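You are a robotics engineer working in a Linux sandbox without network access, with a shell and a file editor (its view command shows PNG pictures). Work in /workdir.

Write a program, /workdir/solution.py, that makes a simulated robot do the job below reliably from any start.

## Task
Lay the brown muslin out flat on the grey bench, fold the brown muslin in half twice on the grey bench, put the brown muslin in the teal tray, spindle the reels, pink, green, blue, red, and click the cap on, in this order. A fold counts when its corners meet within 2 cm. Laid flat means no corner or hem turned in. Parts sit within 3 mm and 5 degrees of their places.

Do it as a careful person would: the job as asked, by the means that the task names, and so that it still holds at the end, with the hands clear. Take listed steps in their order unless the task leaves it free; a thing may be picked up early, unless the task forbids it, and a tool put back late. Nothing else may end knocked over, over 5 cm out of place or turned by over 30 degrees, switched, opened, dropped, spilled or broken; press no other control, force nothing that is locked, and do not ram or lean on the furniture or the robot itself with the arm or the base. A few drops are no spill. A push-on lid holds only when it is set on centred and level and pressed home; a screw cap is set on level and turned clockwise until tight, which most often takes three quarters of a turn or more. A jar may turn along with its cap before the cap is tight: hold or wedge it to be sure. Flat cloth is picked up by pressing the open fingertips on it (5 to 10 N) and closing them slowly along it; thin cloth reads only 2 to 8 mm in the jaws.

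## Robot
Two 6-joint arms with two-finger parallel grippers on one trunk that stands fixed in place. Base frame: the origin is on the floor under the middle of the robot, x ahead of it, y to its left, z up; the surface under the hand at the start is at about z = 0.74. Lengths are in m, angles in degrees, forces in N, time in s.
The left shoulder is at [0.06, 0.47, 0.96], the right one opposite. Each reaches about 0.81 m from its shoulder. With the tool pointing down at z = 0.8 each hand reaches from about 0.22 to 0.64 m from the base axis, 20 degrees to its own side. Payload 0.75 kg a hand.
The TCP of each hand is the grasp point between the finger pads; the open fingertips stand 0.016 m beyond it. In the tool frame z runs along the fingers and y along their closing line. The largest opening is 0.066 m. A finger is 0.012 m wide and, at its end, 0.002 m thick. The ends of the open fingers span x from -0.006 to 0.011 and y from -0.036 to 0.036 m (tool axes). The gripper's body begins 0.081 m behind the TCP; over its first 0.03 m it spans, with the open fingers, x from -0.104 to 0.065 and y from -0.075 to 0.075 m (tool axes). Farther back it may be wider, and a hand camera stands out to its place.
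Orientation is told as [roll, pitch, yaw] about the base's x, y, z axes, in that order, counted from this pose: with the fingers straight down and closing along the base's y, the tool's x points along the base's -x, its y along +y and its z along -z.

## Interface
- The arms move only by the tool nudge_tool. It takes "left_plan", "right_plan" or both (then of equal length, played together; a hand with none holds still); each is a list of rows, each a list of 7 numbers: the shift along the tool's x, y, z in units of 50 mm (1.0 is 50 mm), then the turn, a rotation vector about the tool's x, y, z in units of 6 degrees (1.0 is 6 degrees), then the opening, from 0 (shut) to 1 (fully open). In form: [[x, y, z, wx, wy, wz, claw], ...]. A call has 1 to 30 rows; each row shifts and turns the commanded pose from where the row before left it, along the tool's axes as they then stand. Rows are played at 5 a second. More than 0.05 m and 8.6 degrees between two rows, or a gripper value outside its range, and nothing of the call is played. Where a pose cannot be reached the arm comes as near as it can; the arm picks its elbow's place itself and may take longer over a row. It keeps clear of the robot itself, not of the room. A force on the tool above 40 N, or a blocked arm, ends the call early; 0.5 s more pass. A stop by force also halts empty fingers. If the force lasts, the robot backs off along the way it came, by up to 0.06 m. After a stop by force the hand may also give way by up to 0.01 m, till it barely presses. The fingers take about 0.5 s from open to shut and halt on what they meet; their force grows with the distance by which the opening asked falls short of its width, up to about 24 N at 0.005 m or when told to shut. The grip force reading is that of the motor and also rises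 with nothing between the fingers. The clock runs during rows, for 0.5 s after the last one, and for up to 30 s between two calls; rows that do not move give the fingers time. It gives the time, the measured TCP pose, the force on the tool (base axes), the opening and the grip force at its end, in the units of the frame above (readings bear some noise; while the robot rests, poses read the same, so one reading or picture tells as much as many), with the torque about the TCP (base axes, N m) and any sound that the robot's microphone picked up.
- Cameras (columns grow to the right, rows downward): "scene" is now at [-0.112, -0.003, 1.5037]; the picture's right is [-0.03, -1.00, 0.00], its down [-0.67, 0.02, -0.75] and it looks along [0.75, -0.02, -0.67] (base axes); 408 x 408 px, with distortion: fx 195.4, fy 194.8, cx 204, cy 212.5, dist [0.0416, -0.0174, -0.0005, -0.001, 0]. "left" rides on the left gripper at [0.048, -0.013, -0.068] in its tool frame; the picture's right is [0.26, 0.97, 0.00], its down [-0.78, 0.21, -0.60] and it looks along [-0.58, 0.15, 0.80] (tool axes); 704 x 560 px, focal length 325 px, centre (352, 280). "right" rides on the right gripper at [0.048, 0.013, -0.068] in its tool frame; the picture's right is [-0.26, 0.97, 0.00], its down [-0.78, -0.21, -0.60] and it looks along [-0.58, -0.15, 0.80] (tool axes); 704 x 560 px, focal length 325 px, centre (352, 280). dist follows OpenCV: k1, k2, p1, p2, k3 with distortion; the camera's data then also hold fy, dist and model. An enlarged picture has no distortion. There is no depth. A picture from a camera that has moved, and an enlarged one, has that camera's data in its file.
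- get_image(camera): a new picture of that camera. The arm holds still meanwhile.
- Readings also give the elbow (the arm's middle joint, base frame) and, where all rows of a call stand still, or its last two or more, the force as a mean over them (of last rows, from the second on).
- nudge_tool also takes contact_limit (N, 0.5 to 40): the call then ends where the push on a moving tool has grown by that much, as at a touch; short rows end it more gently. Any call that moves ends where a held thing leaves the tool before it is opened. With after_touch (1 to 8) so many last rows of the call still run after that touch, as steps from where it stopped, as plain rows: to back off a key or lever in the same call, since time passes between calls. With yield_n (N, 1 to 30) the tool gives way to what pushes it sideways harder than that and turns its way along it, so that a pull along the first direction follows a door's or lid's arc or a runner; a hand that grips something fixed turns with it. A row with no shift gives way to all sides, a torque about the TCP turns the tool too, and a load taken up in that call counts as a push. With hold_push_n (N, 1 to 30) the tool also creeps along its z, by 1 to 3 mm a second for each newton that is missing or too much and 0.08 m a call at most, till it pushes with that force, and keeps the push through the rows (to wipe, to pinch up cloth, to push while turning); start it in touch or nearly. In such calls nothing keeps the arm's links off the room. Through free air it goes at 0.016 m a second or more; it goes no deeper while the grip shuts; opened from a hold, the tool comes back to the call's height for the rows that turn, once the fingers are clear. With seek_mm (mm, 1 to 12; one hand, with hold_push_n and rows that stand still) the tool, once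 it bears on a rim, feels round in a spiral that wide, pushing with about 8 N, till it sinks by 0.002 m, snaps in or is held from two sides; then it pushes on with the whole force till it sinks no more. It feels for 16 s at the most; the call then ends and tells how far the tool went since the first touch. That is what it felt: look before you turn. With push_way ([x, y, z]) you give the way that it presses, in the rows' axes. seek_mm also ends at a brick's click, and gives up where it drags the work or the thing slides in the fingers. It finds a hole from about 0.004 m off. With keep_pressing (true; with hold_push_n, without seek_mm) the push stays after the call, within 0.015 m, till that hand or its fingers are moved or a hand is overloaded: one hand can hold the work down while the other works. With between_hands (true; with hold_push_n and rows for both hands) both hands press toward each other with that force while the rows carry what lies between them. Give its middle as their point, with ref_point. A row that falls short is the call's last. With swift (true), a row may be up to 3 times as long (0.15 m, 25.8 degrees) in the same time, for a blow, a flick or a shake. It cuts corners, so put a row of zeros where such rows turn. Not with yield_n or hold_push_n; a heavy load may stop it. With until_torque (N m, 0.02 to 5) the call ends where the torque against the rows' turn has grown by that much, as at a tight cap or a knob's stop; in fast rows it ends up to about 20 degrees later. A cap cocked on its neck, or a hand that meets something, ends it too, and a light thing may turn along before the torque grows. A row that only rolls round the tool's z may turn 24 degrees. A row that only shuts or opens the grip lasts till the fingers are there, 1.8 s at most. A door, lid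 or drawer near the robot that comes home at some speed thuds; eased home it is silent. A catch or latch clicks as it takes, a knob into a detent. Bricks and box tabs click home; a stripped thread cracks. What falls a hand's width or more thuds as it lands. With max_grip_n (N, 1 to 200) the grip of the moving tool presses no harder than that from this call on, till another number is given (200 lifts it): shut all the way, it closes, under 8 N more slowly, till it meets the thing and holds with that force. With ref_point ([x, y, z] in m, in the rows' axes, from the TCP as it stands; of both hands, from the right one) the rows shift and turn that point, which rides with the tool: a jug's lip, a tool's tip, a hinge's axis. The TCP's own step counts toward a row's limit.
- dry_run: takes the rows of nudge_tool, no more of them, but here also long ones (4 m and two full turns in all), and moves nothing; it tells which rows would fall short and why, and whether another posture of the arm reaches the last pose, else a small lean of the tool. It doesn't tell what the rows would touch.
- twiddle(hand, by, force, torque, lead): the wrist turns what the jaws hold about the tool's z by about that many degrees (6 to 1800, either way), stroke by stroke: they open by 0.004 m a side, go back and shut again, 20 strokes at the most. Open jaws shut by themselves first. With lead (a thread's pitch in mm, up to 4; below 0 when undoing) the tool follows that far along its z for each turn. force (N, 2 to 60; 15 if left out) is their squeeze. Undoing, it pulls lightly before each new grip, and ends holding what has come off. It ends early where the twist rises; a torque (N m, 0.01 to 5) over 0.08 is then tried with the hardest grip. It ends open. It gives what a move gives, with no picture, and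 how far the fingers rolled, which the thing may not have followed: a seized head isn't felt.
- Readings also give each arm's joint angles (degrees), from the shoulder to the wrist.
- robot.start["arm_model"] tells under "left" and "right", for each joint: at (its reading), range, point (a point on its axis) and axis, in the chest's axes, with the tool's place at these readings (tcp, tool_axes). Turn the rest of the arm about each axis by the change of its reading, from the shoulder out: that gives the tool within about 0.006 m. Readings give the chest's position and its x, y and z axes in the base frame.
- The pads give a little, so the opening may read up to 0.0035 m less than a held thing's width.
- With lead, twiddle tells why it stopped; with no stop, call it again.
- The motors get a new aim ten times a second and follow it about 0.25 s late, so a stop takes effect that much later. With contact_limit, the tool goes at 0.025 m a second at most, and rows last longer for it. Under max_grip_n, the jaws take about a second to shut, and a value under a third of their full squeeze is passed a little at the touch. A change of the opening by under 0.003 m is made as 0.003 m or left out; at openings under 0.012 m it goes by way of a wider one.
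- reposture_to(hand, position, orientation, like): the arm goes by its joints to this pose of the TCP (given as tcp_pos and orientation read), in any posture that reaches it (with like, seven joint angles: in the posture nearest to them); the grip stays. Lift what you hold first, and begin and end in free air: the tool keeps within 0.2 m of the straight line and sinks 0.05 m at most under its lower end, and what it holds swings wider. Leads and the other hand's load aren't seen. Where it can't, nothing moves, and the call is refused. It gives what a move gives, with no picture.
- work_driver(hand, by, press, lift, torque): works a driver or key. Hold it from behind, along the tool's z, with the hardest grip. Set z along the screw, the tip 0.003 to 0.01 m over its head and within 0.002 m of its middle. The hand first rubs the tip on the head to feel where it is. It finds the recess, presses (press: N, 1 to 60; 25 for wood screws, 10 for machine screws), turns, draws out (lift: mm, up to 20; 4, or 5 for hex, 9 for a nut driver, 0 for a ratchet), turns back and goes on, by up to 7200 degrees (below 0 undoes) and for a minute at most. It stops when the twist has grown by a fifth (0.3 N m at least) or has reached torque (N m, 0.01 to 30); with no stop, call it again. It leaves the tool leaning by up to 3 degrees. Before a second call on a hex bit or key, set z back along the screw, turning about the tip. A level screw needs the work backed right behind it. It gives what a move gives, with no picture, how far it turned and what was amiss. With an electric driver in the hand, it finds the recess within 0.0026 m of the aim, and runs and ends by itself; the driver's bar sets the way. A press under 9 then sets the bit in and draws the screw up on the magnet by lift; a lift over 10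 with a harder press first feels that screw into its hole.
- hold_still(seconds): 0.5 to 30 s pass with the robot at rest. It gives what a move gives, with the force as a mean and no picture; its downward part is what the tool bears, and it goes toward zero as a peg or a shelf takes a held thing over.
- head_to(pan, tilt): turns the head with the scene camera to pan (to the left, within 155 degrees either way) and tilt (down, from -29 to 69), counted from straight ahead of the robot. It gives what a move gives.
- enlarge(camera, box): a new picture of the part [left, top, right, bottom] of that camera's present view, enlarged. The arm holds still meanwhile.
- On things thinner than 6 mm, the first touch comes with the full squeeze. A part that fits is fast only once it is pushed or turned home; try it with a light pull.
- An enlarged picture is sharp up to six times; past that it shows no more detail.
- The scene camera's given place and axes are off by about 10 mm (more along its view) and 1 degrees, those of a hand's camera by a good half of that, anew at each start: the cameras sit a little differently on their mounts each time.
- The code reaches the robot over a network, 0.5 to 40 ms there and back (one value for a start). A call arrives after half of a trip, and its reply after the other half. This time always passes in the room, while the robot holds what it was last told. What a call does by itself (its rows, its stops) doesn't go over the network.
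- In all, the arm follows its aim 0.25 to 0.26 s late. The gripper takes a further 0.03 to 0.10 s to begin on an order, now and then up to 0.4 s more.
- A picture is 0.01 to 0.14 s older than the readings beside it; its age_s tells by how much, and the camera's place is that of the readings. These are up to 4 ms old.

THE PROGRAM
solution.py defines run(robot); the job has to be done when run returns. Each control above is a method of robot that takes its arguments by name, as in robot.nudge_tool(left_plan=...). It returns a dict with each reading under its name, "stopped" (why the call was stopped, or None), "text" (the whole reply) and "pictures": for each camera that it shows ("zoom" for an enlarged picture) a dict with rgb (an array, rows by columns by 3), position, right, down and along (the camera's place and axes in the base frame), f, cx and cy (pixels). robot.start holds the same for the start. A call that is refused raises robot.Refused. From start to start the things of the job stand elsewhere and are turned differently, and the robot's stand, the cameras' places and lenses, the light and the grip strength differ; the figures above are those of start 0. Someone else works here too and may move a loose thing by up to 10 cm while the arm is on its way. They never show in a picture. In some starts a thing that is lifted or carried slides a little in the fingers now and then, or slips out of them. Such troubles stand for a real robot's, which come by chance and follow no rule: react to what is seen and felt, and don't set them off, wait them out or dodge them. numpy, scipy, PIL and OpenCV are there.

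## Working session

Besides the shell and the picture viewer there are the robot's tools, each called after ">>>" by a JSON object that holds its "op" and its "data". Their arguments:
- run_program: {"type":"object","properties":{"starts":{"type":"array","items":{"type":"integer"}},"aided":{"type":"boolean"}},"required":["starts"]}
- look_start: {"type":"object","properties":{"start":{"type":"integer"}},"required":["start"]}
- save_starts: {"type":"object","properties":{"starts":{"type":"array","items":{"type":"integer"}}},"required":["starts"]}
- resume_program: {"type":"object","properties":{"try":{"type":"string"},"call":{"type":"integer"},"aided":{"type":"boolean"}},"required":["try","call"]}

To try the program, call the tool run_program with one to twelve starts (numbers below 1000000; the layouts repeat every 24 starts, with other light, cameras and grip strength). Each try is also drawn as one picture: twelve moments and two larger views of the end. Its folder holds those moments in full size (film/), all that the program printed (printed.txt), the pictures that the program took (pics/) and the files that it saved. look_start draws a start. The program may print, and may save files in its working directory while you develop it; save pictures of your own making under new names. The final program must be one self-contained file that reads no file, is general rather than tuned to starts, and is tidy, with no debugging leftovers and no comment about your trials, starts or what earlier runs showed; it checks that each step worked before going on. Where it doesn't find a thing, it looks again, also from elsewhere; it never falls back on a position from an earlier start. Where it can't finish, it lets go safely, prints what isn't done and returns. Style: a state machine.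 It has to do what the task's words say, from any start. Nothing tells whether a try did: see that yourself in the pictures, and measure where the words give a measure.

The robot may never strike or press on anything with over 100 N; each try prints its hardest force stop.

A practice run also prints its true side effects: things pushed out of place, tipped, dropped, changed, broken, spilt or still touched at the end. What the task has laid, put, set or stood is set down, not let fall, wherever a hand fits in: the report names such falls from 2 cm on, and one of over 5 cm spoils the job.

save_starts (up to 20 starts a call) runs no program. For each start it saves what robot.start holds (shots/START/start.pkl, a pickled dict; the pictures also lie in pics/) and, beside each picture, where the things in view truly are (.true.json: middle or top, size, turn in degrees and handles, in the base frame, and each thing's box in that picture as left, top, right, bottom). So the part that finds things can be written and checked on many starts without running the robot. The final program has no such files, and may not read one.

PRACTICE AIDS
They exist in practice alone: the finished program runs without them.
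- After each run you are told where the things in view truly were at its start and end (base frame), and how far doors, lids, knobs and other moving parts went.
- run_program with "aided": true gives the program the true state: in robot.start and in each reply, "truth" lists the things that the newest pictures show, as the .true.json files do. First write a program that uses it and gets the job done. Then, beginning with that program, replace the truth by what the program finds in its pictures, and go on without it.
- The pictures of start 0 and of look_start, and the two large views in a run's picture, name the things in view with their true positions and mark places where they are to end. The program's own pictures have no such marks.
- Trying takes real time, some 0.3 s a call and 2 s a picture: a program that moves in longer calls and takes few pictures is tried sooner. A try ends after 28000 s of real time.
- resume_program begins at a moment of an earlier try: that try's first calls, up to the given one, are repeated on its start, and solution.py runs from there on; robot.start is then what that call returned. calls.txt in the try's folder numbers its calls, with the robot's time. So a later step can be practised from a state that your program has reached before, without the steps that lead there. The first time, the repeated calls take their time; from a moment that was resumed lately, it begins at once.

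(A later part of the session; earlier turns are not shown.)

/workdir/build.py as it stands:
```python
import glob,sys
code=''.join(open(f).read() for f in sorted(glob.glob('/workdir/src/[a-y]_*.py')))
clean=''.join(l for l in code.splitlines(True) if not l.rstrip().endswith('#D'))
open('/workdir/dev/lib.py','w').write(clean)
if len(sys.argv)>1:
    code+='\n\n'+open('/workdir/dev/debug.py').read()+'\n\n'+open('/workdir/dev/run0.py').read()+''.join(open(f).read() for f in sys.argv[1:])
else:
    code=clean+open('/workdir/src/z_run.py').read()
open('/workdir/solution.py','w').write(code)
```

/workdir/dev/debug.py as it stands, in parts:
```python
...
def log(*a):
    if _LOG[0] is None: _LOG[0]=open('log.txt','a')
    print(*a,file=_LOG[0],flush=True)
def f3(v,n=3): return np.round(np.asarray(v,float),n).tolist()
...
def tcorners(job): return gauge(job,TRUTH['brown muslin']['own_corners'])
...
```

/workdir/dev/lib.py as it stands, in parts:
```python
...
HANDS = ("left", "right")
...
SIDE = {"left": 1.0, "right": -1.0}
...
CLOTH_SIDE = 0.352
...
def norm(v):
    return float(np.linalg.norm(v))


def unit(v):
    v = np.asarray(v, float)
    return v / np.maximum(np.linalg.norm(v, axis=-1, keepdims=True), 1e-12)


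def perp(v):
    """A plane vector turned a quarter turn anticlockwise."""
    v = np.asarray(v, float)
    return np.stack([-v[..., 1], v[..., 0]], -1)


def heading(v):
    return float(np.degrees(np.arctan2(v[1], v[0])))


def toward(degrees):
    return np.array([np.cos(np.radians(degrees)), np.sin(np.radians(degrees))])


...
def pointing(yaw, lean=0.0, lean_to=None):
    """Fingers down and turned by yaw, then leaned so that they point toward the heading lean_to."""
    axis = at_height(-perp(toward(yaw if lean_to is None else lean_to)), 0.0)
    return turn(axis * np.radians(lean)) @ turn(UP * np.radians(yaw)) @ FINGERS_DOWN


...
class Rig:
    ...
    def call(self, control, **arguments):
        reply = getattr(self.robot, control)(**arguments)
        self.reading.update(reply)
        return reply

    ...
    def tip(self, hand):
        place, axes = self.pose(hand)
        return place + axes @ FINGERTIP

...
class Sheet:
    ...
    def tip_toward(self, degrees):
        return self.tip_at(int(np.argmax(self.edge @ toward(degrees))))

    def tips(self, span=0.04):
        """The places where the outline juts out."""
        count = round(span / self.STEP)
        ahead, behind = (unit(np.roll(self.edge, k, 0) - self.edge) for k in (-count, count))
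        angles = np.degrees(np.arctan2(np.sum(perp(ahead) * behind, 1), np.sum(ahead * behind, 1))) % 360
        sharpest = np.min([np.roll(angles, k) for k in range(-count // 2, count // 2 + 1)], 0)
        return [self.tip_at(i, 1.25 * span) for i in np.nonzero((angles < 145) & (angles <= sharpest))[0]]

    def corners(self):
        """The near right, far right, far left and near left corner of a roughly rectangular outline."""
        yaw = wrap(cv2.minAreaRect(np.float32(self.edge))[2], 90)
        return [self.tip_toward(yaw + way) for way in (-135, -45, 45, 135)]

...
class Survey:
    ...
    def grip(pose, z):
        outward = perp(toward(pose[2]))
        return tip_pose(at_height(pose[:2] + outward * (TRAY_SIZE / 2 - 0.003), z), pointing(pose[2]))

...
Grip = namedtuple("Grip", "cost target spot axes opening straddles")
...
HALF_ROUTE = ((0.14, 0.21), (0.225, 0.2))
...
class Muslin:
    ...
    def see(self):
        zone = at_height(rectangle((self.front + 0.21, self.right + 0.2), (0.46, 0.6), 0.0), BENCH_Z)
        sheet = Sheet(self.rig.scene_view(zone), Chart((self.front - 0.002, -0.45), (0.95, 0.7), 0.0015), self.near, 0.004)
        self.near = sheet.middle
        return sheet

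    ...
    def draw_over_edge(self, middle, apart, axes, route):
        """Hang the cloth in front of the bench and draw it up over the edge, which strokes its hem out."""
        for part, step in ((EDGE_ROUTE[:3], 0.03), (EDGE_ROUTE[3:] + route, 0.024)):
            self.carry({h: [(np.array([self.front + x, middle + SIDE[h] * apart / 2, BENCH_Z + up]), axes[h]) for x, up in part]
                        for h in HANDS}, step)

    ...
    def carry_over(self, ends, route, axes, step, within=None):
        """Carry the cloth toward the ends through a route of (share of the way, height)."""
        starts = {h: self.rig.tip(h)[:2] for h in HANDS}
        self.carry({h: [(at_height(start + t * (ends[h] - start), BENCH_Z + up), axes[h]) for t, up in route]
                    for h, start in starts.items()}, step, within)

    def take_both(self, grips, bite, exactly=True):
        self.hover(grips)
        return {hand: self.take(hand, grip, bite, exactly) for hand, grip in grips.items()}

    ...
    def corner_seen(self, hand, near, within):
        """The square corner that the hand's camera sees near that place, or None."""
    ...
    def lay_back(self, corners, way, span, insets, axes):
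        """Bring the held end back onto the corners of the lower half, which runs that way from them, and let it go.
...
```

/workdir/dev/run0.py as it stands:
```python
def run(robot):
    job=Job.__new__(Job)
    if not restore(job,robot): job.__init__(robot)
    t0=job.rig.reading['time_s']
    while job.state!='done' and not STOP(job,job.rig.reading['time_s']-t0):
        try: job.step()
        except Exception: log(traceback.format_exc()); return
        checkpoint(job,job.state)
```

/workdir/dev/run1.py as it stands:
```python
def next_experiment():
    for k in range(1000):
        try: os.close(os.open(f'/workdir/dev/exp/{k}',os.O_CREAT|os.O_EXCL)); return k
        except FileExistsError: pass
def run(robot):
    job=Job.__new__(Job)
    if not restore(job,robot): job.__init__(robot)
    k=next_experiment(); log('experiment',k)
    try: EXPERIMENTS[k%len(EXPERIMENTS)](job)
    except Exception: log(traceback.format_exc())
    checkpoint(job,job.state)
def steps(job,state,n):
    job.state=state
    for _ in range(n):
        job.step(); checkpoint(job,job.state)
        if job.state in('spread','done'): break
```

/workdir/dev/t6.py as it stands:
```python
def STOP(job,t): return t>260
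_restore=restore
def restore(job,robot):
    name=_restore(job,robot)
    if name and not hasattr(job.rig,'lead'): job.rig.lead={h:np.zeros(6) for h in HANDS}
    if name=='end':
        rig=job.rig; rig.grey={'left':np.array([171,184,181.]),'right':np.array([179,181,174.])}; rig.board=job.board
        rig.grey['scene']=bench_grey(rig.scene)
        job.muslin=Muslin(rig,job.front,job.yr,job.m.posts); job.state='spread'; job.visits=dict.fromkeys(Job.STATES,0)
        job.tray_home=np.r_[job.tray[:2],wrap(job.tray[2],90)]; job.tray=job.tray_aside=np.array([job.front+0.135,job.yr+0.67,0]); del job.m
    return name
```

```bash
cd /workdir && C=4 H=360 ./show 1 '[st][0-9r]*'; grep '^s[0-9]' runs/077*/log.txt
```

```text
runs/077_start14/
14:16:35
restore /workdir/runs/015_start14/ck_0136_end.pkl 0.0002
experiment 0
     true [[0.302, -0.092, 0.741], [0.651, -0.092, 0.741], [0.637, 0.265, 0.741], [0.292, 0.254, 0.752]] open 0.96 top 0.752
  pressed True [0.308, -0.078] yaw 46 [145 t231.4] right tip[0.3078, -0.0799, 0.7428] lean0 F[1.4, 1.8, 8.2] w0.0636
  shut [147 t236.3] right tip[0.3057, -0.0781, 0.7615] lean0 F[0.7, 0.5, -2.3] w0.0018
  pressed False [0.314, 0.228] yaw -45 [153 t240.6] left tip[0.3124, 0.2277, 0.744] lean0 F[1.5, -1.6, 5.3] w0.0419
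  shut [155 t245.4] left tip[0.3135, 0.2257, 0.7609] lean0 F[-0.3, -1.7, -3.2] w0.0016
   stretch 0.298 0.01 12.5
   stretch 0.303 0.005 16.7
== checkpoint 165 flat 264.9
     true [[0.63, -0.041, 0.748], [0.349, -0.057, 0.741], [0.341, 0.3, 0.743], [0.617, 0.286, 0.764]] open 0.88 top 0.764
  pressed True [0.352, 0.288] yaw -46 [171 t271.4] left tip[0.3509, 0.2883, 0.7431] lean0 F[2.4, -3.1, 3.6] w0.0637
  shut [173 t275.7] left tip[0.3507, 0.2892, 0.7584] lean0 F[-0.4, 0.9, -2.9] w0.0016
  pressed True [0.356, -0.036] yaw 48 [179 t279.5] right tip[0.3564, -0.0363, 0.7424] lean0 F[2.2, 2.6, 8.8] w0.0638
  shut [181 t284.6] right tip[0.3548, -0.0358, 0.7593] lean0 F[0.7, 0.1, -3.2] w0.0013
== checkpoint 182 gripped 284.6
     true [[0.328, -0.037, 0.741], [0.504, -0.014, 0.94], [0.509, 0.304, 0.951], [0.331, 0.31, 0.742]] open 0.57 top 0.957
== checkpoint 186 half 293.5
   seen left [0.329, 0.309] [0.341, 0.31, 84.276, 0.0, 0.002]
   seen right [0.329, -0.033] [0.336, -0.036, 81.032, 0.0, 0.0]
   held [-15.0, -16.0, -12.0] [-16.0, 18.0, -24.0] low [0.351, -0.02] [0.359, 0.293] top 0.768
== checkpoint 192 held 299.2
   open [-15.0, -18.0, -1.0] [-14.0, 6.0, -11.0] low [0.354, -0.021] [0.357, 0.305] top 0.76
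     true [[0.34, -0.039, 0.741], [0.354, -0.021, 0.742], [0.357, 0.305, 0.752], [0.343, 0.311, 0.741]] open 0.5 top 0.76
== checkpoint 198 fold_twice 306.8
     true [[0.34, -0.039, 0.741], [0.354, -0.021, 0.742], [0.357, 0.305, 0.752], [0.343, 0.311, 0.741]] open 0.5 top 0.76
  pressed True [0.502, -0.03] yaw -46 [207 t316.4] left tip[0.4992, -0.0299, 0.744] lean23 F[1.0, -2.1, 11.5] w0.0639
  shut [209 t320.7] left tip[0.4986, -0.028, 0.7656] lean23 F[1.6, -2.7, -2.7] w0.0018
  pressed True [0.355, -0.028] yaw 45 [216 t325.6] right tip[0.3546, -0.0291, 0.746] lean29 F[1.9, 4.3, 5.9] w0.0645
  shut [218 t334.3] right tip[0.3546, -0.0291, 0.7641] lean30 F[1.8, 2.9, -2.8] w0.0015
== checkpoint 219 gripped2 334.3
  lower [0.534, 0.068, 116.072, 0.005, 0.007] [0.422, 0.017] [0.123, 0.174, -0.074]
     true [[0.295, 0.189, 0.909], [0.315, 0.219, 0.86], [0.412, 0.056, 0.741], [0.436, 0.016, 0.741]]
  lower [0.536, 0.07, 111.823, 0.003, 0.005] [0.414, 0.016] [0.133, 0.174, -0.068]
     true [[0.292, 0.185, 0.904], [0.331, 0.225, 0.845], [0.409, 0.083, 0.743], [0.419, 0.012, 0.741]]
  lower [0.537, 0.072, 90.626, 0.004, 0.0] [0.4, 0.015] [0.147, 0.174, -0.042]
     true [[0.29, 0.186, 0.904], [0.336, 0.233, 0.837], [0.478, 0.085, 0.741], [0.397, 0.019, 0.741]]
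  lower [0.544, 0.091, 99.97, 0.001, 0.001] [0.409, 0.027] [0.149, 0.174, -0.093]
     true [[0.293, 0.187, 0.908], [0.34, 0.235, 0.84], [0.475, 0.074, 0.748], [0.412, 0.022, 0.741]]
TROUBLE fold_twice the free half of the muslin does not lie down flat
== checkpoint 239 spread 373.2
== checkpoint 239 spread 373.2
s137 share 0.98 (0.297,-0.091 a84 c1.9 b4.4) (0.646,-0.088 a95 c0.7 b1.0) (0.633,0.266 a91 c0.6 b1.9) (0.294,0.252 a86 c2.5 b3.9)
s166 share 0.9 (0.349,-0.054 a90 c0.7 b0.9) (0.676,-0.037 a94 c3.6 b9.4) (0.664,0.282 a96 c4.6 b9.2) (0.341,0.300 a92 c0.8 b1.8)
s186 share 1.28 (0.329,-0.033 a91 c1.5 b1.1) (0.738,-0.022 a139 c5.1 b0.7) (0.765,0.406 a70 c3.5 b10.6) (0.329,0.309 a83 c1.3 b3.4)
s198 share 0.51 (0.341,-0.037 a90 c0.9 b0.7) (0.514,-0.041 a90 c0.9 b2.7) (0.519,0.318 a83 c1.2 b0.9) (0.343,0.310 a87 c1.2 b1.6)
s199 share 0.51 (0.341,-0.037 a90 c0.9 b0.3) (0.515,-0.042 a89 c0.8 b3.3) (0.519,0.318 a84 c1.2 b1.3) (0.343,0.310 a87 c1.2 b1.1)
```

View /workdir/view/a.png

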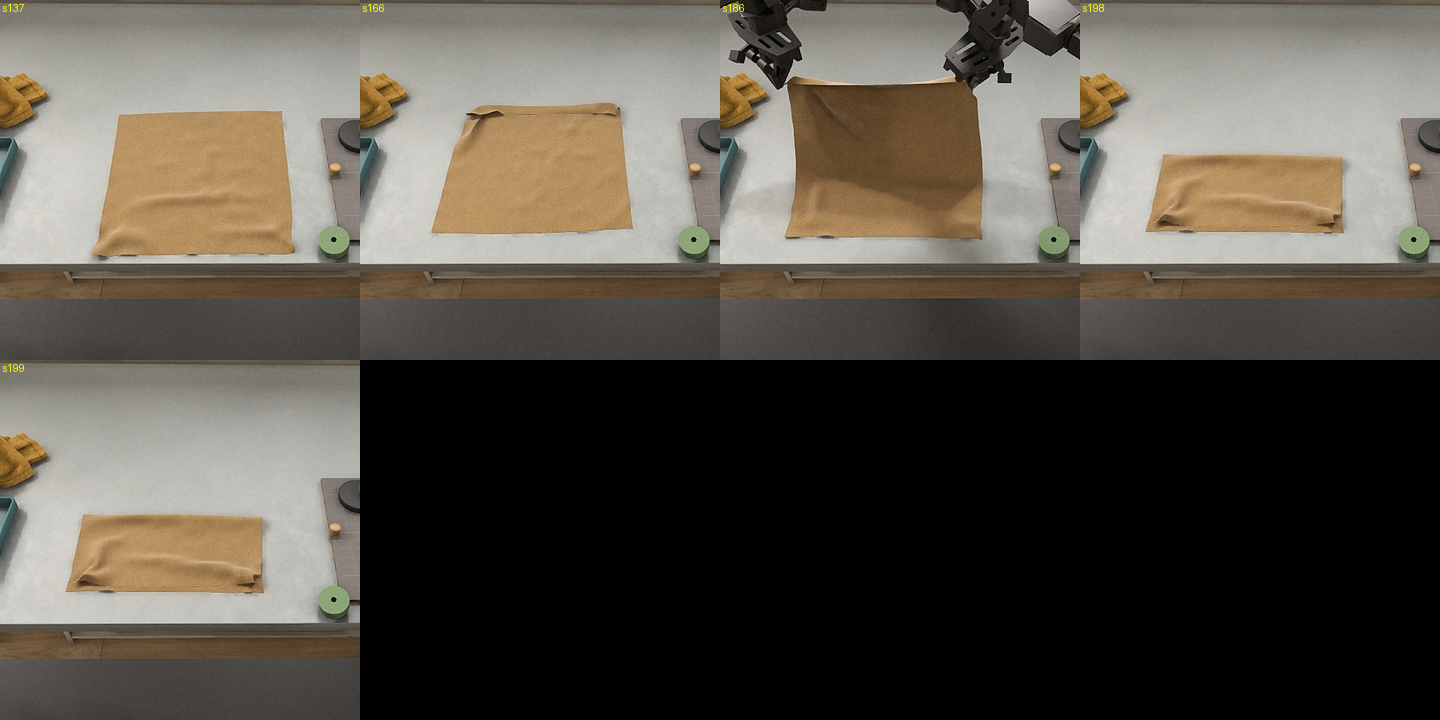

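```bash
cd /workdir && cat dev/t23.py dev/t24.py; for r in 068 069; do grep -v '^s[0-9]' runs/${r}_*/log.txt | cut -c1-220; done; ./m 4 360 $(ls -tr runs/069*/*.png | grep -v film)
```

```text
exec(open('/workdir/dev/t6.py').read()); exec(open('/workdir/dev/run1.py').read())
def flip2(job,y0=-0.03,spring=0.059,bite=0.022,height=0.2,wide=0.0):
    self=job.muslin; rig=job.rig; sheet=self.see()
    near_right, far_right, far_left, near_left = sheet.corners()
    grips = {"left": self.corner_grip("left", far_right), "right": self.corner_grip("right", near_right, lean=30)}
    self.hover(grips)
    grips = {h: self.take(h, grip, bite, exactly=True) for h, grip in grips.items()}
    span = norm(grips["left"].spot - grips["right"].spot)+wide; width=norm(far_right.corner-near_right.corner)
    log('span',span,'width',width)
    axes={'left':pointing(-45),'right':pointing(45,31)}
    lifted={'left':np.array([0.455,y0]),'right':np.array([0.455-span,y0])}
    self.carry_along(self.tips_now(), lifted, ((0.5, 0.08), (1.0, height)), axes, 0.025, 0.005)
    lower=self.see(); save(f'k{rig.ncall}',rig.look('right'))
    c=tcorners(rig); corner=c[np.argsort(c[:,2])[:2]].mean(0)[:2]
    for t in lower.tips(): log('   tip',f3(t.corner),round(t.angle))
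    way=toward(90); across=toward(0)
    goal=corner-spring*way-0.013*across
    goals={'left':goal,'right':goal-span*across}
    self.carry_along(self.tips_now(), goals, FLIP_ROUTE, axes, 0.018, 0.003)
    log(st(rig,'left'),st(rig,'right')); self.see()
    rig.set_jaws({h: 0.04 for h in HANDS}, rows=2); log('     true', f3(tcorners(rig)))
    self.see()
    rig.follow({h: [reachable_pose(rig, h, rig.tip(h) + 0.05 * UP, rig.pose(h)[1])] for h in HANDS}, step=0.02)
    park(rig); self.see(); job.state='stow'
EXPERIMENTS=[flip2,lambda job:steps(job,'stow',1)]
exec(open('/workdir/dev/t6.py').read()); exec(open('/workdir/dev/run1.py').read())
def iron(job,gap=0.006,opening=0.012,side=0.0,spread=0,pats=(),yaw=45):
    self=job.muslin; rig=job.rig; log(gap,opening,side,spread,pats,yaw)
    C={'left':np.array([0.474,0.334]),'right':np.array([0.474,-0.02])}; way,across=toward(0),toward(90)
    axes={h:rig.arms[h].level_grip(at_height(C[h],BENCH_Z),-SIDE[h]*45) for h in HANDS}
    out={h:unit(way+SIDE[h]*across) for h in HANDS}
    rig.set_jaws({h:opening for h in HANDS},rows=2); peek(rig,'open')
    here=self.tips_now()
    end={h:C[h]+0.008*way-SIDE[h]*(0.008-side)*across for h in HANDS}
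    rig.follow({h:[bench_pose(here[h]+t*(end[h]-here[h]),axes[h],up) for t,up in ((0.25,gap),(1,gap),(1.15,0.03))] for h in HANDS},0.01)
    peek(rig,'swept')
    def look(n):
        rig.move({h: bench_pose(C[h] - 0.02 * out[h], axes[h], 0.07) for h in HANDS}, opening={h: STRADDLE_OPENING for h in HANDS})
        [save(f'v{n}{h}', rig.look(h)) for h in HANDS]
    look(0)
    for back in spread or ():
        poses={h:[bench_pose(C[h]-back*out[h],axes[h],r) for r in (0.035,0.012,0.002)] for h in HANDS}
        rig.follow({h: p[:1] for h, p in poses.items()}, opening={h: 0.016 for h in poses})
        rig.follow({h: p[1:] for h, p in poses.items()}, step=0.01)
        log(*[st(rig,h) for h in HANDS])
        rig.set_jaws({h:min(0.05,2*back+0.005) for h in HANDS},rows=4)
        rig.follow({h: p[:1] for h, p in poses.items()}, step=0.02); peek(rig,f'spread{back}')
    if spread: look(1)
EXPERIMENTS=[lambda j:iron(j,spread=(0.05,0.033,0.018)),lambda j:iron(j,opening=0.025,gap=0.005,side=0.008,spread=(0.04,0.02))]
restore /workdir/runs/058_start14/ck_0169_spread.pkl 0.1232
experiment 0
0.006 0.012 0.0 (0.05, 0.033, 0.018) () 45
   open [-60.0, 8.0, 24.0] [-8.0, -11.0, 15.0] low [0.476, -0.017] [0.476, 0.337] top 0.768
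   swept [-24.0, 7.0, 27.0] [-3.0, -11.0, 12.0] low [0.535, -0.015] [0.514, 0.342] top 0.768
[509 t265.4] left tip[0.4359, 0.2992, 0.7442] lean0 F[-1.7, 0.6, 7.6] w0.0162 [509 t265.4] right tip[0.4405, 0.0183, 0.7444] lean10 F[-0.1, 0.9, 8.2] w0.0157
   spread0.05 [-13.0, 4.0, 25.0] [-2.0, -8.0, 11.0] low [0.537, -0.015] [0.522, 0.34] top 0.767
[514 t271.4] left tip[0.4524, 0.3098, 0.7457] lean0 F[-2.7, 1.2, 1.4] w0.0159 [514 t271.4] right tip[0.4506, 0.002, 0.7448] lean9 F[-1.4, -1.6, 4.2] w0.0159
   spread0.033 [-4.0, 2.0, 19.0] [1.0, -5.0, 11.0] low [0.546, -0.015] [0.526, 0.34] top 0.761
[519 t277.0] left tip[0.4627, 0.3207, 0.7453] lean0 F[-3.7, 1.0, 1.4] w0.0159 [519 t277.0] right tip[0.461, -0.0076, 0.7448] lean9 F[-2.1, -0.2, 3.4] w0.0155
   spread0.018 [-4.0, 2.0, 18.0] [1.0, -5.0, 11.0] low [0.542, -0.014] [0.529, 0.341] top 0.76
== checkpoint 525 spread 280.9
restore /workdir/runs/058_start14/ck_0169_spread.pkl 0.1232
experiment 1
0.005 0.025 0.008 (0.04, 0.02) () 45
   open [-53.0, 7.0, 30.0] [-6.0, -11.0, 15.0] low [0.476, -0.017] [0.476, 0.337] top 0.771
   swept [-5.0, 3.0, 21.0] [1.0, -5.0, 9.0] low [0.535, -0.013] [0.516, 0.341] top 0.763
[509 t265.4] left tip[0.4431, 0.3056, 0.7445] lean0 F[-0.2, 0.2, 4.5] w0.0159 [509 t265.4] right tip[0.4457, 0.0077, 0.7445] lean8 F[-4.6, -5.1, 3.9] w0.0157
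   spread0.04 [-5.0, 2.0, 20.0] [0.0, -4.0, 9.0] low [0.538, -0.01] [0.527, 0.343] top 0.762
[514 t275.0] left tip[0.4611, 0.3199, 0.746] lean0 F[1.2, -0.4, 1.4] w0.0163 [514 t275.0] right tip[0.4608, -0.0048, 0.7457] lean9 F[-3.1, -3.3, 1.7] w0.0156
   spread0.02 [-3.0, 1.0, 18.0] [-1.0, -5.0, 10.0] low [0.53, -0.007] [0.534, 0.348] top 0.76
== checkpoint 520 spread 288.9
```

View /workdir/view/a.png

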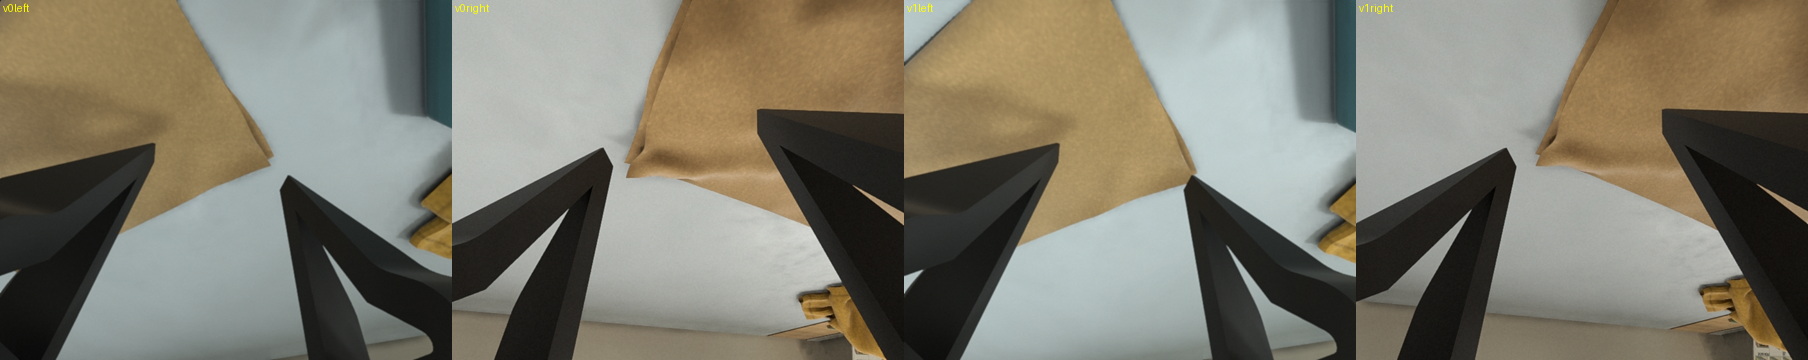

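```bash
cd /workdir && cat > dev/t28.py <<'E'
exec(open('/workdir/dev/t6.py').read()); exec(open('/workdir/dev/run1.py').read())
def g(job,yaw,ax,ay,opening,span,ins,press=6.0):
    """ax: into the cloth, ay: along the hem"""
    self=job.muslin; rig=job.rig; sheet=self.see(); c=sheet.corners(); tips={'left':c[3],'right':c[0]}
    log('grip',yaw,ax,ay,opening,span,ins)
    along=unit(tips['left'].corner-tips['right'].corner); way=-perp(along)
    axes={h:pointing(-SIDE[h]*yaw+heading(way)) for h in HANDS}
    def aim(hand,grip,bite,exactly):
        k=self.corner_seen(hand,tips[hand].corner,0.02); k=tips[hand].corner if k is None else k
        return grip._replace(spot=k+ax*way-SIDE[hand]*ay*along)
    self.aim=aim
    grips={h:Grip(0,t.corner,t.corner+ax*way-SIDE[h]*ay*along,axes[h],opening,False) for h,t in tips.items()}
    self.take_both(grips,0); del self.aim
    rig.call('get_image',camera='scene'); log('  corners from tips',[f3((tcorners(rig)[k]-rig.tip(h))*1000,0) for h,k in (('left',2),('right',1))])
    axes, middle = {h: pointing(-SIDE[h] * yaw) for h in HANDS}, self.place[1] + CLOTH_SIDE / 2 + 0.01
    self.carry_over({h: np.array([self.front + 0.1, middle + SIDE[h] * span / 2]) for h in HANDS},((0.4, 0.1), (1.0, 0.25)), axes, 0.03)
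    self.draw_over_edge(middle, span, axes, HALF_ROUTE)
    lower = self.see(); t = {h: lower.tip_toward(SIDE[h] * 135).corner for h in HANDS}
    self.lay_back(t, toward(0), span, ((norm(t['left']-t['right'])-span)/2, ins), axes)
    c=tcorners(rig); log('  hems',f3([norm(c[1]-c[2]),norm(c[0]-c[3])]))
    job.state='fold_twice'
EXPERIMENTS=[lambda j:g(j,45,0.008,0.008,0.05,0.328,0.008),lambda j:g(j,90,0.014,0.011,0.042,0.331,0.008),lambda j:g(j,90,0.006,0.011,0.042,0.331,0.006),lambda j:g(j,68,0.012,0.008,0.05,0.328,0.008)]
E
rm -f dev/exp/*; python build.py dev/t28.py
```

```text
(no output)
```

>>> {"op": "resume_program", "data": {"try": "077_start14", "call": 165, "aided": true}}

```text
start 14: the program ran to its end; ended at 311 s after 38 calls; force stops 0; side effects: ck tray was pushed out of place; picture: runs/078_start14/film.png
truly, at the start (base frame, m): brown muslin middle [0.536, 0.073, 0.763], its own corners [[0.502, 0.062, 0.741], [0.557, -0.037, 0.756], [0.5, 0.121, 0.789], [0.489, 0.205, 0.746]], 18% lying open; grey bench top [0.68, 0.035, 0.74], turned -90.0 degrees; tray top [0.434, 0.324, 0.745], turned -90.0 degrees; pink lace reel middle [0.422, -0.282, 0.76], turned -176.0 degrees; green lace reel middle [0.311, -0.159, 0.756], turned -144.0 degrees; blue lace reel middle [0.392, -0.385, 0.756], turned -86.0 degrees; red lace reel middle [0.314, -0.298, 0.758], turned -81.0 degrees; wooden end cap middle [0.47, -0.183, 0.757], turned -60.0 degrees; small project board middle [0.47, -0.27, 0.744], turned -90.0 degrees; reel spindle middle [0.56, -0.245, 0.805], turned -90.0 degrees; teal tray middle [0.434, 0.324, 0.755], turned -90.0 degrees
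truly, at the end (base frame, m): brown muslin middle [0.418, 0.144, 0.742], its own corners [[0.319, -0.024, 0.741], [0.332, -0.014, 0.742], [0.341, 0.316, 0.749], [0.34, 0.323, 0.742]], 51% lying open; grey bench top [0.68, 0.035, 0.74], turned -90.0 degrees; tray top [0.418, 0.573, 0.745], turned -89.0 degrees; pink lace reel middle [0.422, -0.282, 0.76], turned -176.0 degrees; green lace reel middle [0.311, -0.159, 0.756], turned -144.0 degrees; blue lace reel middle [0.392, -0.385, 0.756], turned -86.0 degrees; red lace reel middle [0.314, -0.298, 0.758], turned -81.0 degrees; wooden end cap middle [0.47, -0.183, 0.757], turned -60.0 degrees; teal tray middle [0.418, 0.573, 0.755], turned -89.0 degrees; small project board middle [0.47, -0.27, 0.744], turned -90.0 degrees; reel spindle middle [0.56, -0.245, 0.805], turned -90.0 degrees; yellow t-shirt middle [0.643, 0.549, 0.772], its own corners (two of the hem, then the upper outer ends) [[0.564, 0.545, 0.741], [0.636, 0.553, 0.741], [0.692, 0.451, 0.741], [0.588, 0.626, 0.741]], the middle of its top edge [0.727, 0.527, 0.745], 20% lying open
```

>>> {"op": "resume_program", "data": {"try": "077_start14", "call": 165, "aided": true}}

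```text
start 14: the program ran to its end; ended at 321 s after 34 calls; force stops 0; side effects: ck tray was pushed out of place; picture: runs/079_start14/film.png
truly, at the start (base frame, m): brown muslin middle [0.536, 0.073, 0.763], its own corners [[0.502, 0.062, 0.741], [0.557, -0.037, 0.756], [0.5, 0.121, 0.789], [0.489, 0.205, 0.746]], 18% lying open; grey bench top [0.68, 0.035, 0.74], turned -90.0 degrees; tray top [0.434, 0.324, 0.745], turned -90.0 degrees; pink lace reel middle [0.422, -0.282, 0.76], turned -176.0 degrees; green lace reel middle [0.311, -0.159, 0.756], turned -144.0 degrees; blue lace reel middle [0.392, -0.385, 0.756], turned -86.0 degrees; red lace reel middle [0.314, -0.298, 0.758], turned -81.0 degrees; wooden end cap middle [0.47, -0.183, 0.757], turned -60.0 degrees; small project board middle [0.47, -0.27, 0.744], turned -90.0 degrees; reel spindle middle [0.56, -0.245, 0.805], turned -90.0 degrees; teal tray middle [0.434, 0.324, 0.755], turned -90.0 degrees
truly, at the end (base frame, m): brown muslin middle [0.41, 0.147, 0.742], its own corners [[0.329, -0.027, 0.741], [0.331, -0.024, 0.742], [0.328, 0.316, 0.745], [0.341, 0.321, 0.742]], 49% lying open; grey bench top [0.68, 0.035, 0.74], turned -90.0 degrees; tray top [0.418, 0.573, 0.745], turned -89.0 degrees; pink lace reel middle [0.422, -0.282, 0.76], turned -176.0 degrees; green lace reel middle [0.311, -0.159, 0.756], turned -144.0 degrees; blue lace reel middle [0.392, -0.385, 0.756], turned -86.0 degrees; red lace reel middle [0.314, -0.298, 0.758], turned -81.0 degrees; wooden end cap middle [0.47, -0.183, 0.757], turned -60.0 degrees; teal tray middle [0.418, 0.573, 0.755], turned -89.0 degrees; small project board middle [0.47, -0.27, 0.744], turned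 -90.0 degrees; reel spindle middle [0.56, -0.245, 0.805], turned -90.0 degrees; yellow t-shirt middle [0.643, 0.549, 0.772], its own corners (two of the hem, then the upper outer ends) [[0.564, 0.545, 0.741], [0.636, 0.553, 0.741], [0.692, 0.451, 0.741], [0.588, 0.626, 0.741]], the middle of its top edge [0.727, 0.527, 0.745], 20% lying open
```

>>> {"op": "resume_program", "data": {"try": "077_start14", "call": 165, "aided": true}}

```text
start 14: the program ran to its end; ended at 329 s after 44 calls; force stops 0; side effects: ck tray was pushed out of place; picture: runs/080_start14/film.png
truly, at the start (base frame, m): brown muslin middle [0.536, 0.073, 0.763], its own corners [[0.502, 0.062, 0.741], [0.557, -0.037, 0.756], [0.5, 0.121, 0.789], [0.489, 0.205, 0.746]], 18% lying open; grey bench top [0.68, 0.035, 0.74], turned -90.0 degrees; tray top [0.434, 0.324, 0.745], turned -90.0 degrees; pink lace reel middle [0.422, -0.282, 0.76], turned -176.0 degrees; green lace reel middle [0.311, -0.159, 0.756], turned -144.0 degrees; blue lace reel middle [0.392, -0.385, 0.756], turned -86.0 degrees; red lace reel middle [0.314, -0.298, 0.758], turned -81.0 degrees; wooden end cap middle [0.47, -0.183, 0.757], turned -60.0 degrees; small project board middle [0.47, -0.27, 0.744], turned -90.0 degrees; reel spindle middle [0.56, -0.245, 0.805], turned -90.0 degrees; teal tray middle [0.434, 0.324, 0.755], turned -90.0 degrees
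truly, at the end (base frame, m): brown muslin middle [0.419, 0.152, 0.742], its own corners [[0.341, -0.023, 0.741], [0.342, -0.022, 0.742], [0.333, 0.327, 0.743], [0.345, 0.324, 0.741]], 50% lying open; grey bench top [0.68, 0.035, 0.74], turned -90.0 degrees; tray top [0.418, 0.573, 0.745], turned -89.0 degrees; pink lace reel middle [0.422, -0.282, 0.76], turned -176.0 degrees; green lace reel middle [0.311, -0.159, 0.756], turned -144.0 degrees; blue lace reel middle [0.392, -0.385, 0.756], turned -86.0 degrees; red lace reel middle [0.314, -0.298, 0.758], turned -81.0 degrees; wooden end cap middle [0.47, -0.183, 0.757], turned -60.0 degrees; teal tray middle [0.418, 0.573, 0.755], turned -89.0 degrees; small project board middle [0.47, -0.27, 0.744], turned -90.0 degrees; reel spindle middle [0.56, -0.245, 0.805], turned -90.0 degrees; yellow t-shirt middle [0.643, 0.549, 0.772], its own corners (two of the hem, then the upper outer ends) [[0.564, 0.545, 0.741], [0.636, 0.553, 0.741], [0.692, 0.451, 0.741], [0.588, 0.626, 0.741]], the middle of its top edge [0.727, 0.527, 0.745], 20% lying open
```

>>> {"op": "resume_program", "data": {"try": "077_start14", "call": 165, "aided": true}}

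```text
start 14: the program ran to its end; ended at 315 s after 34 calls; force stops 0; side effects: ck tray was pushed out of place; picture: runs/081_start14/film.png
truly, at the start (base frame, m): brown muslin middle [0.536, 0.073, 0.763], its own corners [[0.502, 0.062, 0.741], [0.557, -0.037, 0.756], [0.5, 0.121, 0.789], [0.489, 0.205, 0.746]], 18% lying open; grey bench top [0.68, 0.035, 0.74], turned -90.0 degrees; tray top [0.434, 0.324, 0.745], turned -90.0 degrees; pink lace reel middle [0.422, -0.282, 0.76], turned -176.0 degrees; green lace reel middle [0.311, -0.159, 0.756], turned -144.0 degrees; blue lace reel middle [0.392, -0.385, 0.756], turned -86.0 degrees; red lace reel middle [0.314, -0.298, 0.758], turned -81.0 degrees; wooden end cap middle [0.47, -0.183, 0.757], turned -60.0 degrees; small project board middle [0.47, -0.27, 0.744], turned -90.0 degrees; reel spindle middle [0.56, -0.245, 0.805], turned -90.0 degrees; teal tray middle [0.434, 0.324, 0.755], turned -90.0 degrees
truly, at the end (base frame, m): brown muslin middle [0.425, 0.154, 0.743], its own corners [[0.328, -0.016, 0.741], [0.333, -0.009, 0.742], [0.357, 0.327, 0.741], [0.368, 0.339, 0.742]], 47% lying open; grey bench top [0.68, 0.035, 0.74], turned -90.0 degrees; tray top [0.418, 0.573, 0.745], turned -89.0 degrees; pink lace reel middle [0.422, -0.282, 0.76], turned -176.0 degrees; green lace reel middle [0.311, -0.159, 0.756], turned -144.0 degrees; blue lace reel middle [0.392, -0.385, 0.756], turned -86.0 degrees; red lace reel middle [0.314, -0.298, 0.758], turned -81.0 degrees; wooden end cap middle [0.47, -0.183, 0.757], turned -60.0 degrees; teal tray middle [0.418, 0.573, 0.755], turned -89.0 degrees; small project board middle [0.47, -0.27, 0.744], turned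 -90.0 degrees; reel spindle middle [0.56, -0.245, 0.805], turned -90.0 degrees; yellow t-shirt middle [0.643, 0.549, 0.772], its own corners (two of the hem, then the upper outer ends) [[0.564, 0.545, 0.741], [0.636, 0.553, 0.741], [0.692, 0.451, 0.741], [0.588, 0.626, 0.741]], the middle of its top edge [0.727, 0.527, 0.745], 20% lying open
```

```bash
cd /workdir && C=5 H=300 ./shown 4 '[sg][0-9]*' | grep -v 'seen\|true'
```

```text
14:29:22
runs/078_start14/
grip 45 0.008 0.008 0.05 0.328 0.008
  pressed False [0.347, 0.293] yaw -44 [173 t273.1] left tip[0.347, 0.2922, 0.7431] lean0 F[1.3, -1.2, 3.1] w0.0497
  shut [175 t277.9] left tip[0.3478, 0.2937, 0.757] lean0 F[-0.1, 0.8, -2.4] w0.0012
  pressed False [0.353, -0.042] yaw 46 [182 t282.9] right tip[0.3542, -0.0415, 0.7424] lean0 F[1.4, 2.2, 9.0] w0.0498
  shut [184 t287.0] right tip[0.354, -0.0381, 0.762] lean0 F[1.3, 3.1, -2.5] w0.0014
  corners from tips [[-2.0, 3.0, 5.0], [1.0, -1.0, -2.0]]
   held [-10.0, -7.0, -12.0] [-3.0, 8.0, -15.0] low [0.329, -0.016] [0.344, 0.316] top 0.766
   open [-13.0, -10.0, -1.0] [-1.0, 7.0, -7.0] low [0.333, -0.013] [0.342, 0.317] top 0.759
  hems [0.33, 0.348]
runs/079_start14/
grip 90 0.014 0.011 0.042 0.331 0.008
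  pressed False [0.353, 0.29] yaw -89 [171 t273.1] left tip[0.3518, 0.2898, 0.7441] lean0 F[1.7, -1.6, 6.9] w0.0419
  shut [173 t286.5] left tip[0.3519, 0.2922, 0.7611] lean0 F[-0.3, -0.3, -2.9] w0.0019
  pressed False [0.356, -0.033] yaw 91 [179 t290.8] right tip[0.3577, -0.0322, 0.7433] lean0 F[2.6, 2.5, 10.0] w0.042
  shut [181 t296.6] right tip[0.3561, -0.0331, 0.7638] lean0 F[0.1, 0.7, -2.2] w0.0018
  corners from tips [[1.0, 1.0, 9.0], [1.0, -8.0, -3.0]]
   held [-12.0, -0.0, -10.0] [-8.0, 7.0, -19.0] low [0.342, -0.026] [0.344, 0.314] top 0.765
   open [-2.0, -3.0, -1.0] [13.0, 5.0, -3.0] low [0.332, -0.023] [0.329, 0.317] top 0.756
  hems [0.34, 0.348]
runs/080_start14/
grip 90 0.006 0.011 0.042 0.331 0.006
  pressed False [0.345, 0.289] yaw -89 [171 t273.0] left tip[0.3445, 0.2897, 0.7441] lean0 F[2.5, -1.9, 5.1] w0.0418
   STOP 172 stopped in row 6 (left hand): the held thing left the tool; the commanded pose is now the measured one
  shut [174 t282.1] left tip[0.3481, 0.2889, 0.7575] lean0 F[-1.0, 0.3, -1.8] w0.0
  pressed False [0.335, 0.287] yaw -89 [181 t287.5] left tip[0.3348, 0.2871, 0.7441] lean0 F[2.0, -1.7, 6.2] w0.0419
  shut [183 t295.8] left tip[0.3346, 0.2895, 0.7609] lean0 F[-0.2, -0.5, -2.1] w0.002
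  pressed False [0.343, -0.031] yaw 91 [189 t300.0] right tip[0.344, -0.0293, 0.7436] lean0 F[2.1, 3.2, 10.6] w0.0418
  shut [191 t304.8] right tip[0.3441, -0.0308, 0.7623] lean0 F[0.9, 0.1, -2.1] w0.0018
  corners from tips [[0.0, 12.0, 5.0], [1.0, -7.0, -3.0]]
   held [-9.0, -2.0, -10.0] [-7.0, -4.0, -18.0] low [0.332, -0.018] [0.339, 0.331] top 0.765
   open [-1.0, -1.0, -1.0] [12.0, -3.0, -2.0] low [0.343, -0.021] [0.334, 0.328] top 0.756
  hems [0.349, 0.347]
runs/081_start14/
grip 68 0.012 0.008 0.05 0.328 0.008
  pressed False [0.352, 0.292] yaw -67 [171 t272.2] left tip[0.3501, 0.2934, 0.7442] lean0 F[2.3, -1.1, 6.0] w0.0499
  shut [173 t277.2] left tip[0.3501, 0.2947, 0.7613] lean0 F[0.3, 0.6, -2.8] w0.0016
  pressed False [0.359, -0.046] yaw 69 [179 t281.6] right tip[0.3586, -0.045, 0.7434] lean0 F[2.3, 2.7, 10.7] w0.0498
  shut [181 t286.7] right tip[0.3569, -0.0457, 0.7631] lean0 F[0.0, 1.8, -1.9] w0.0014
  corners from tips [[0.0, 3.0, -3.0], [1.0, -1.0, -3.0]]
   held [-11.0, -8.0, -11.0] [-4.0, 10.0, -9.0] low [0.341, -0.008] [0.357, 0.322] top 0.767
   open [-5.0, -7.0, -1.0] [11.0, 12.0, 1.0] low [0.334, -0.008] [0.358, 0.328] top 0.761
  hems [0.337, 0.357]
```

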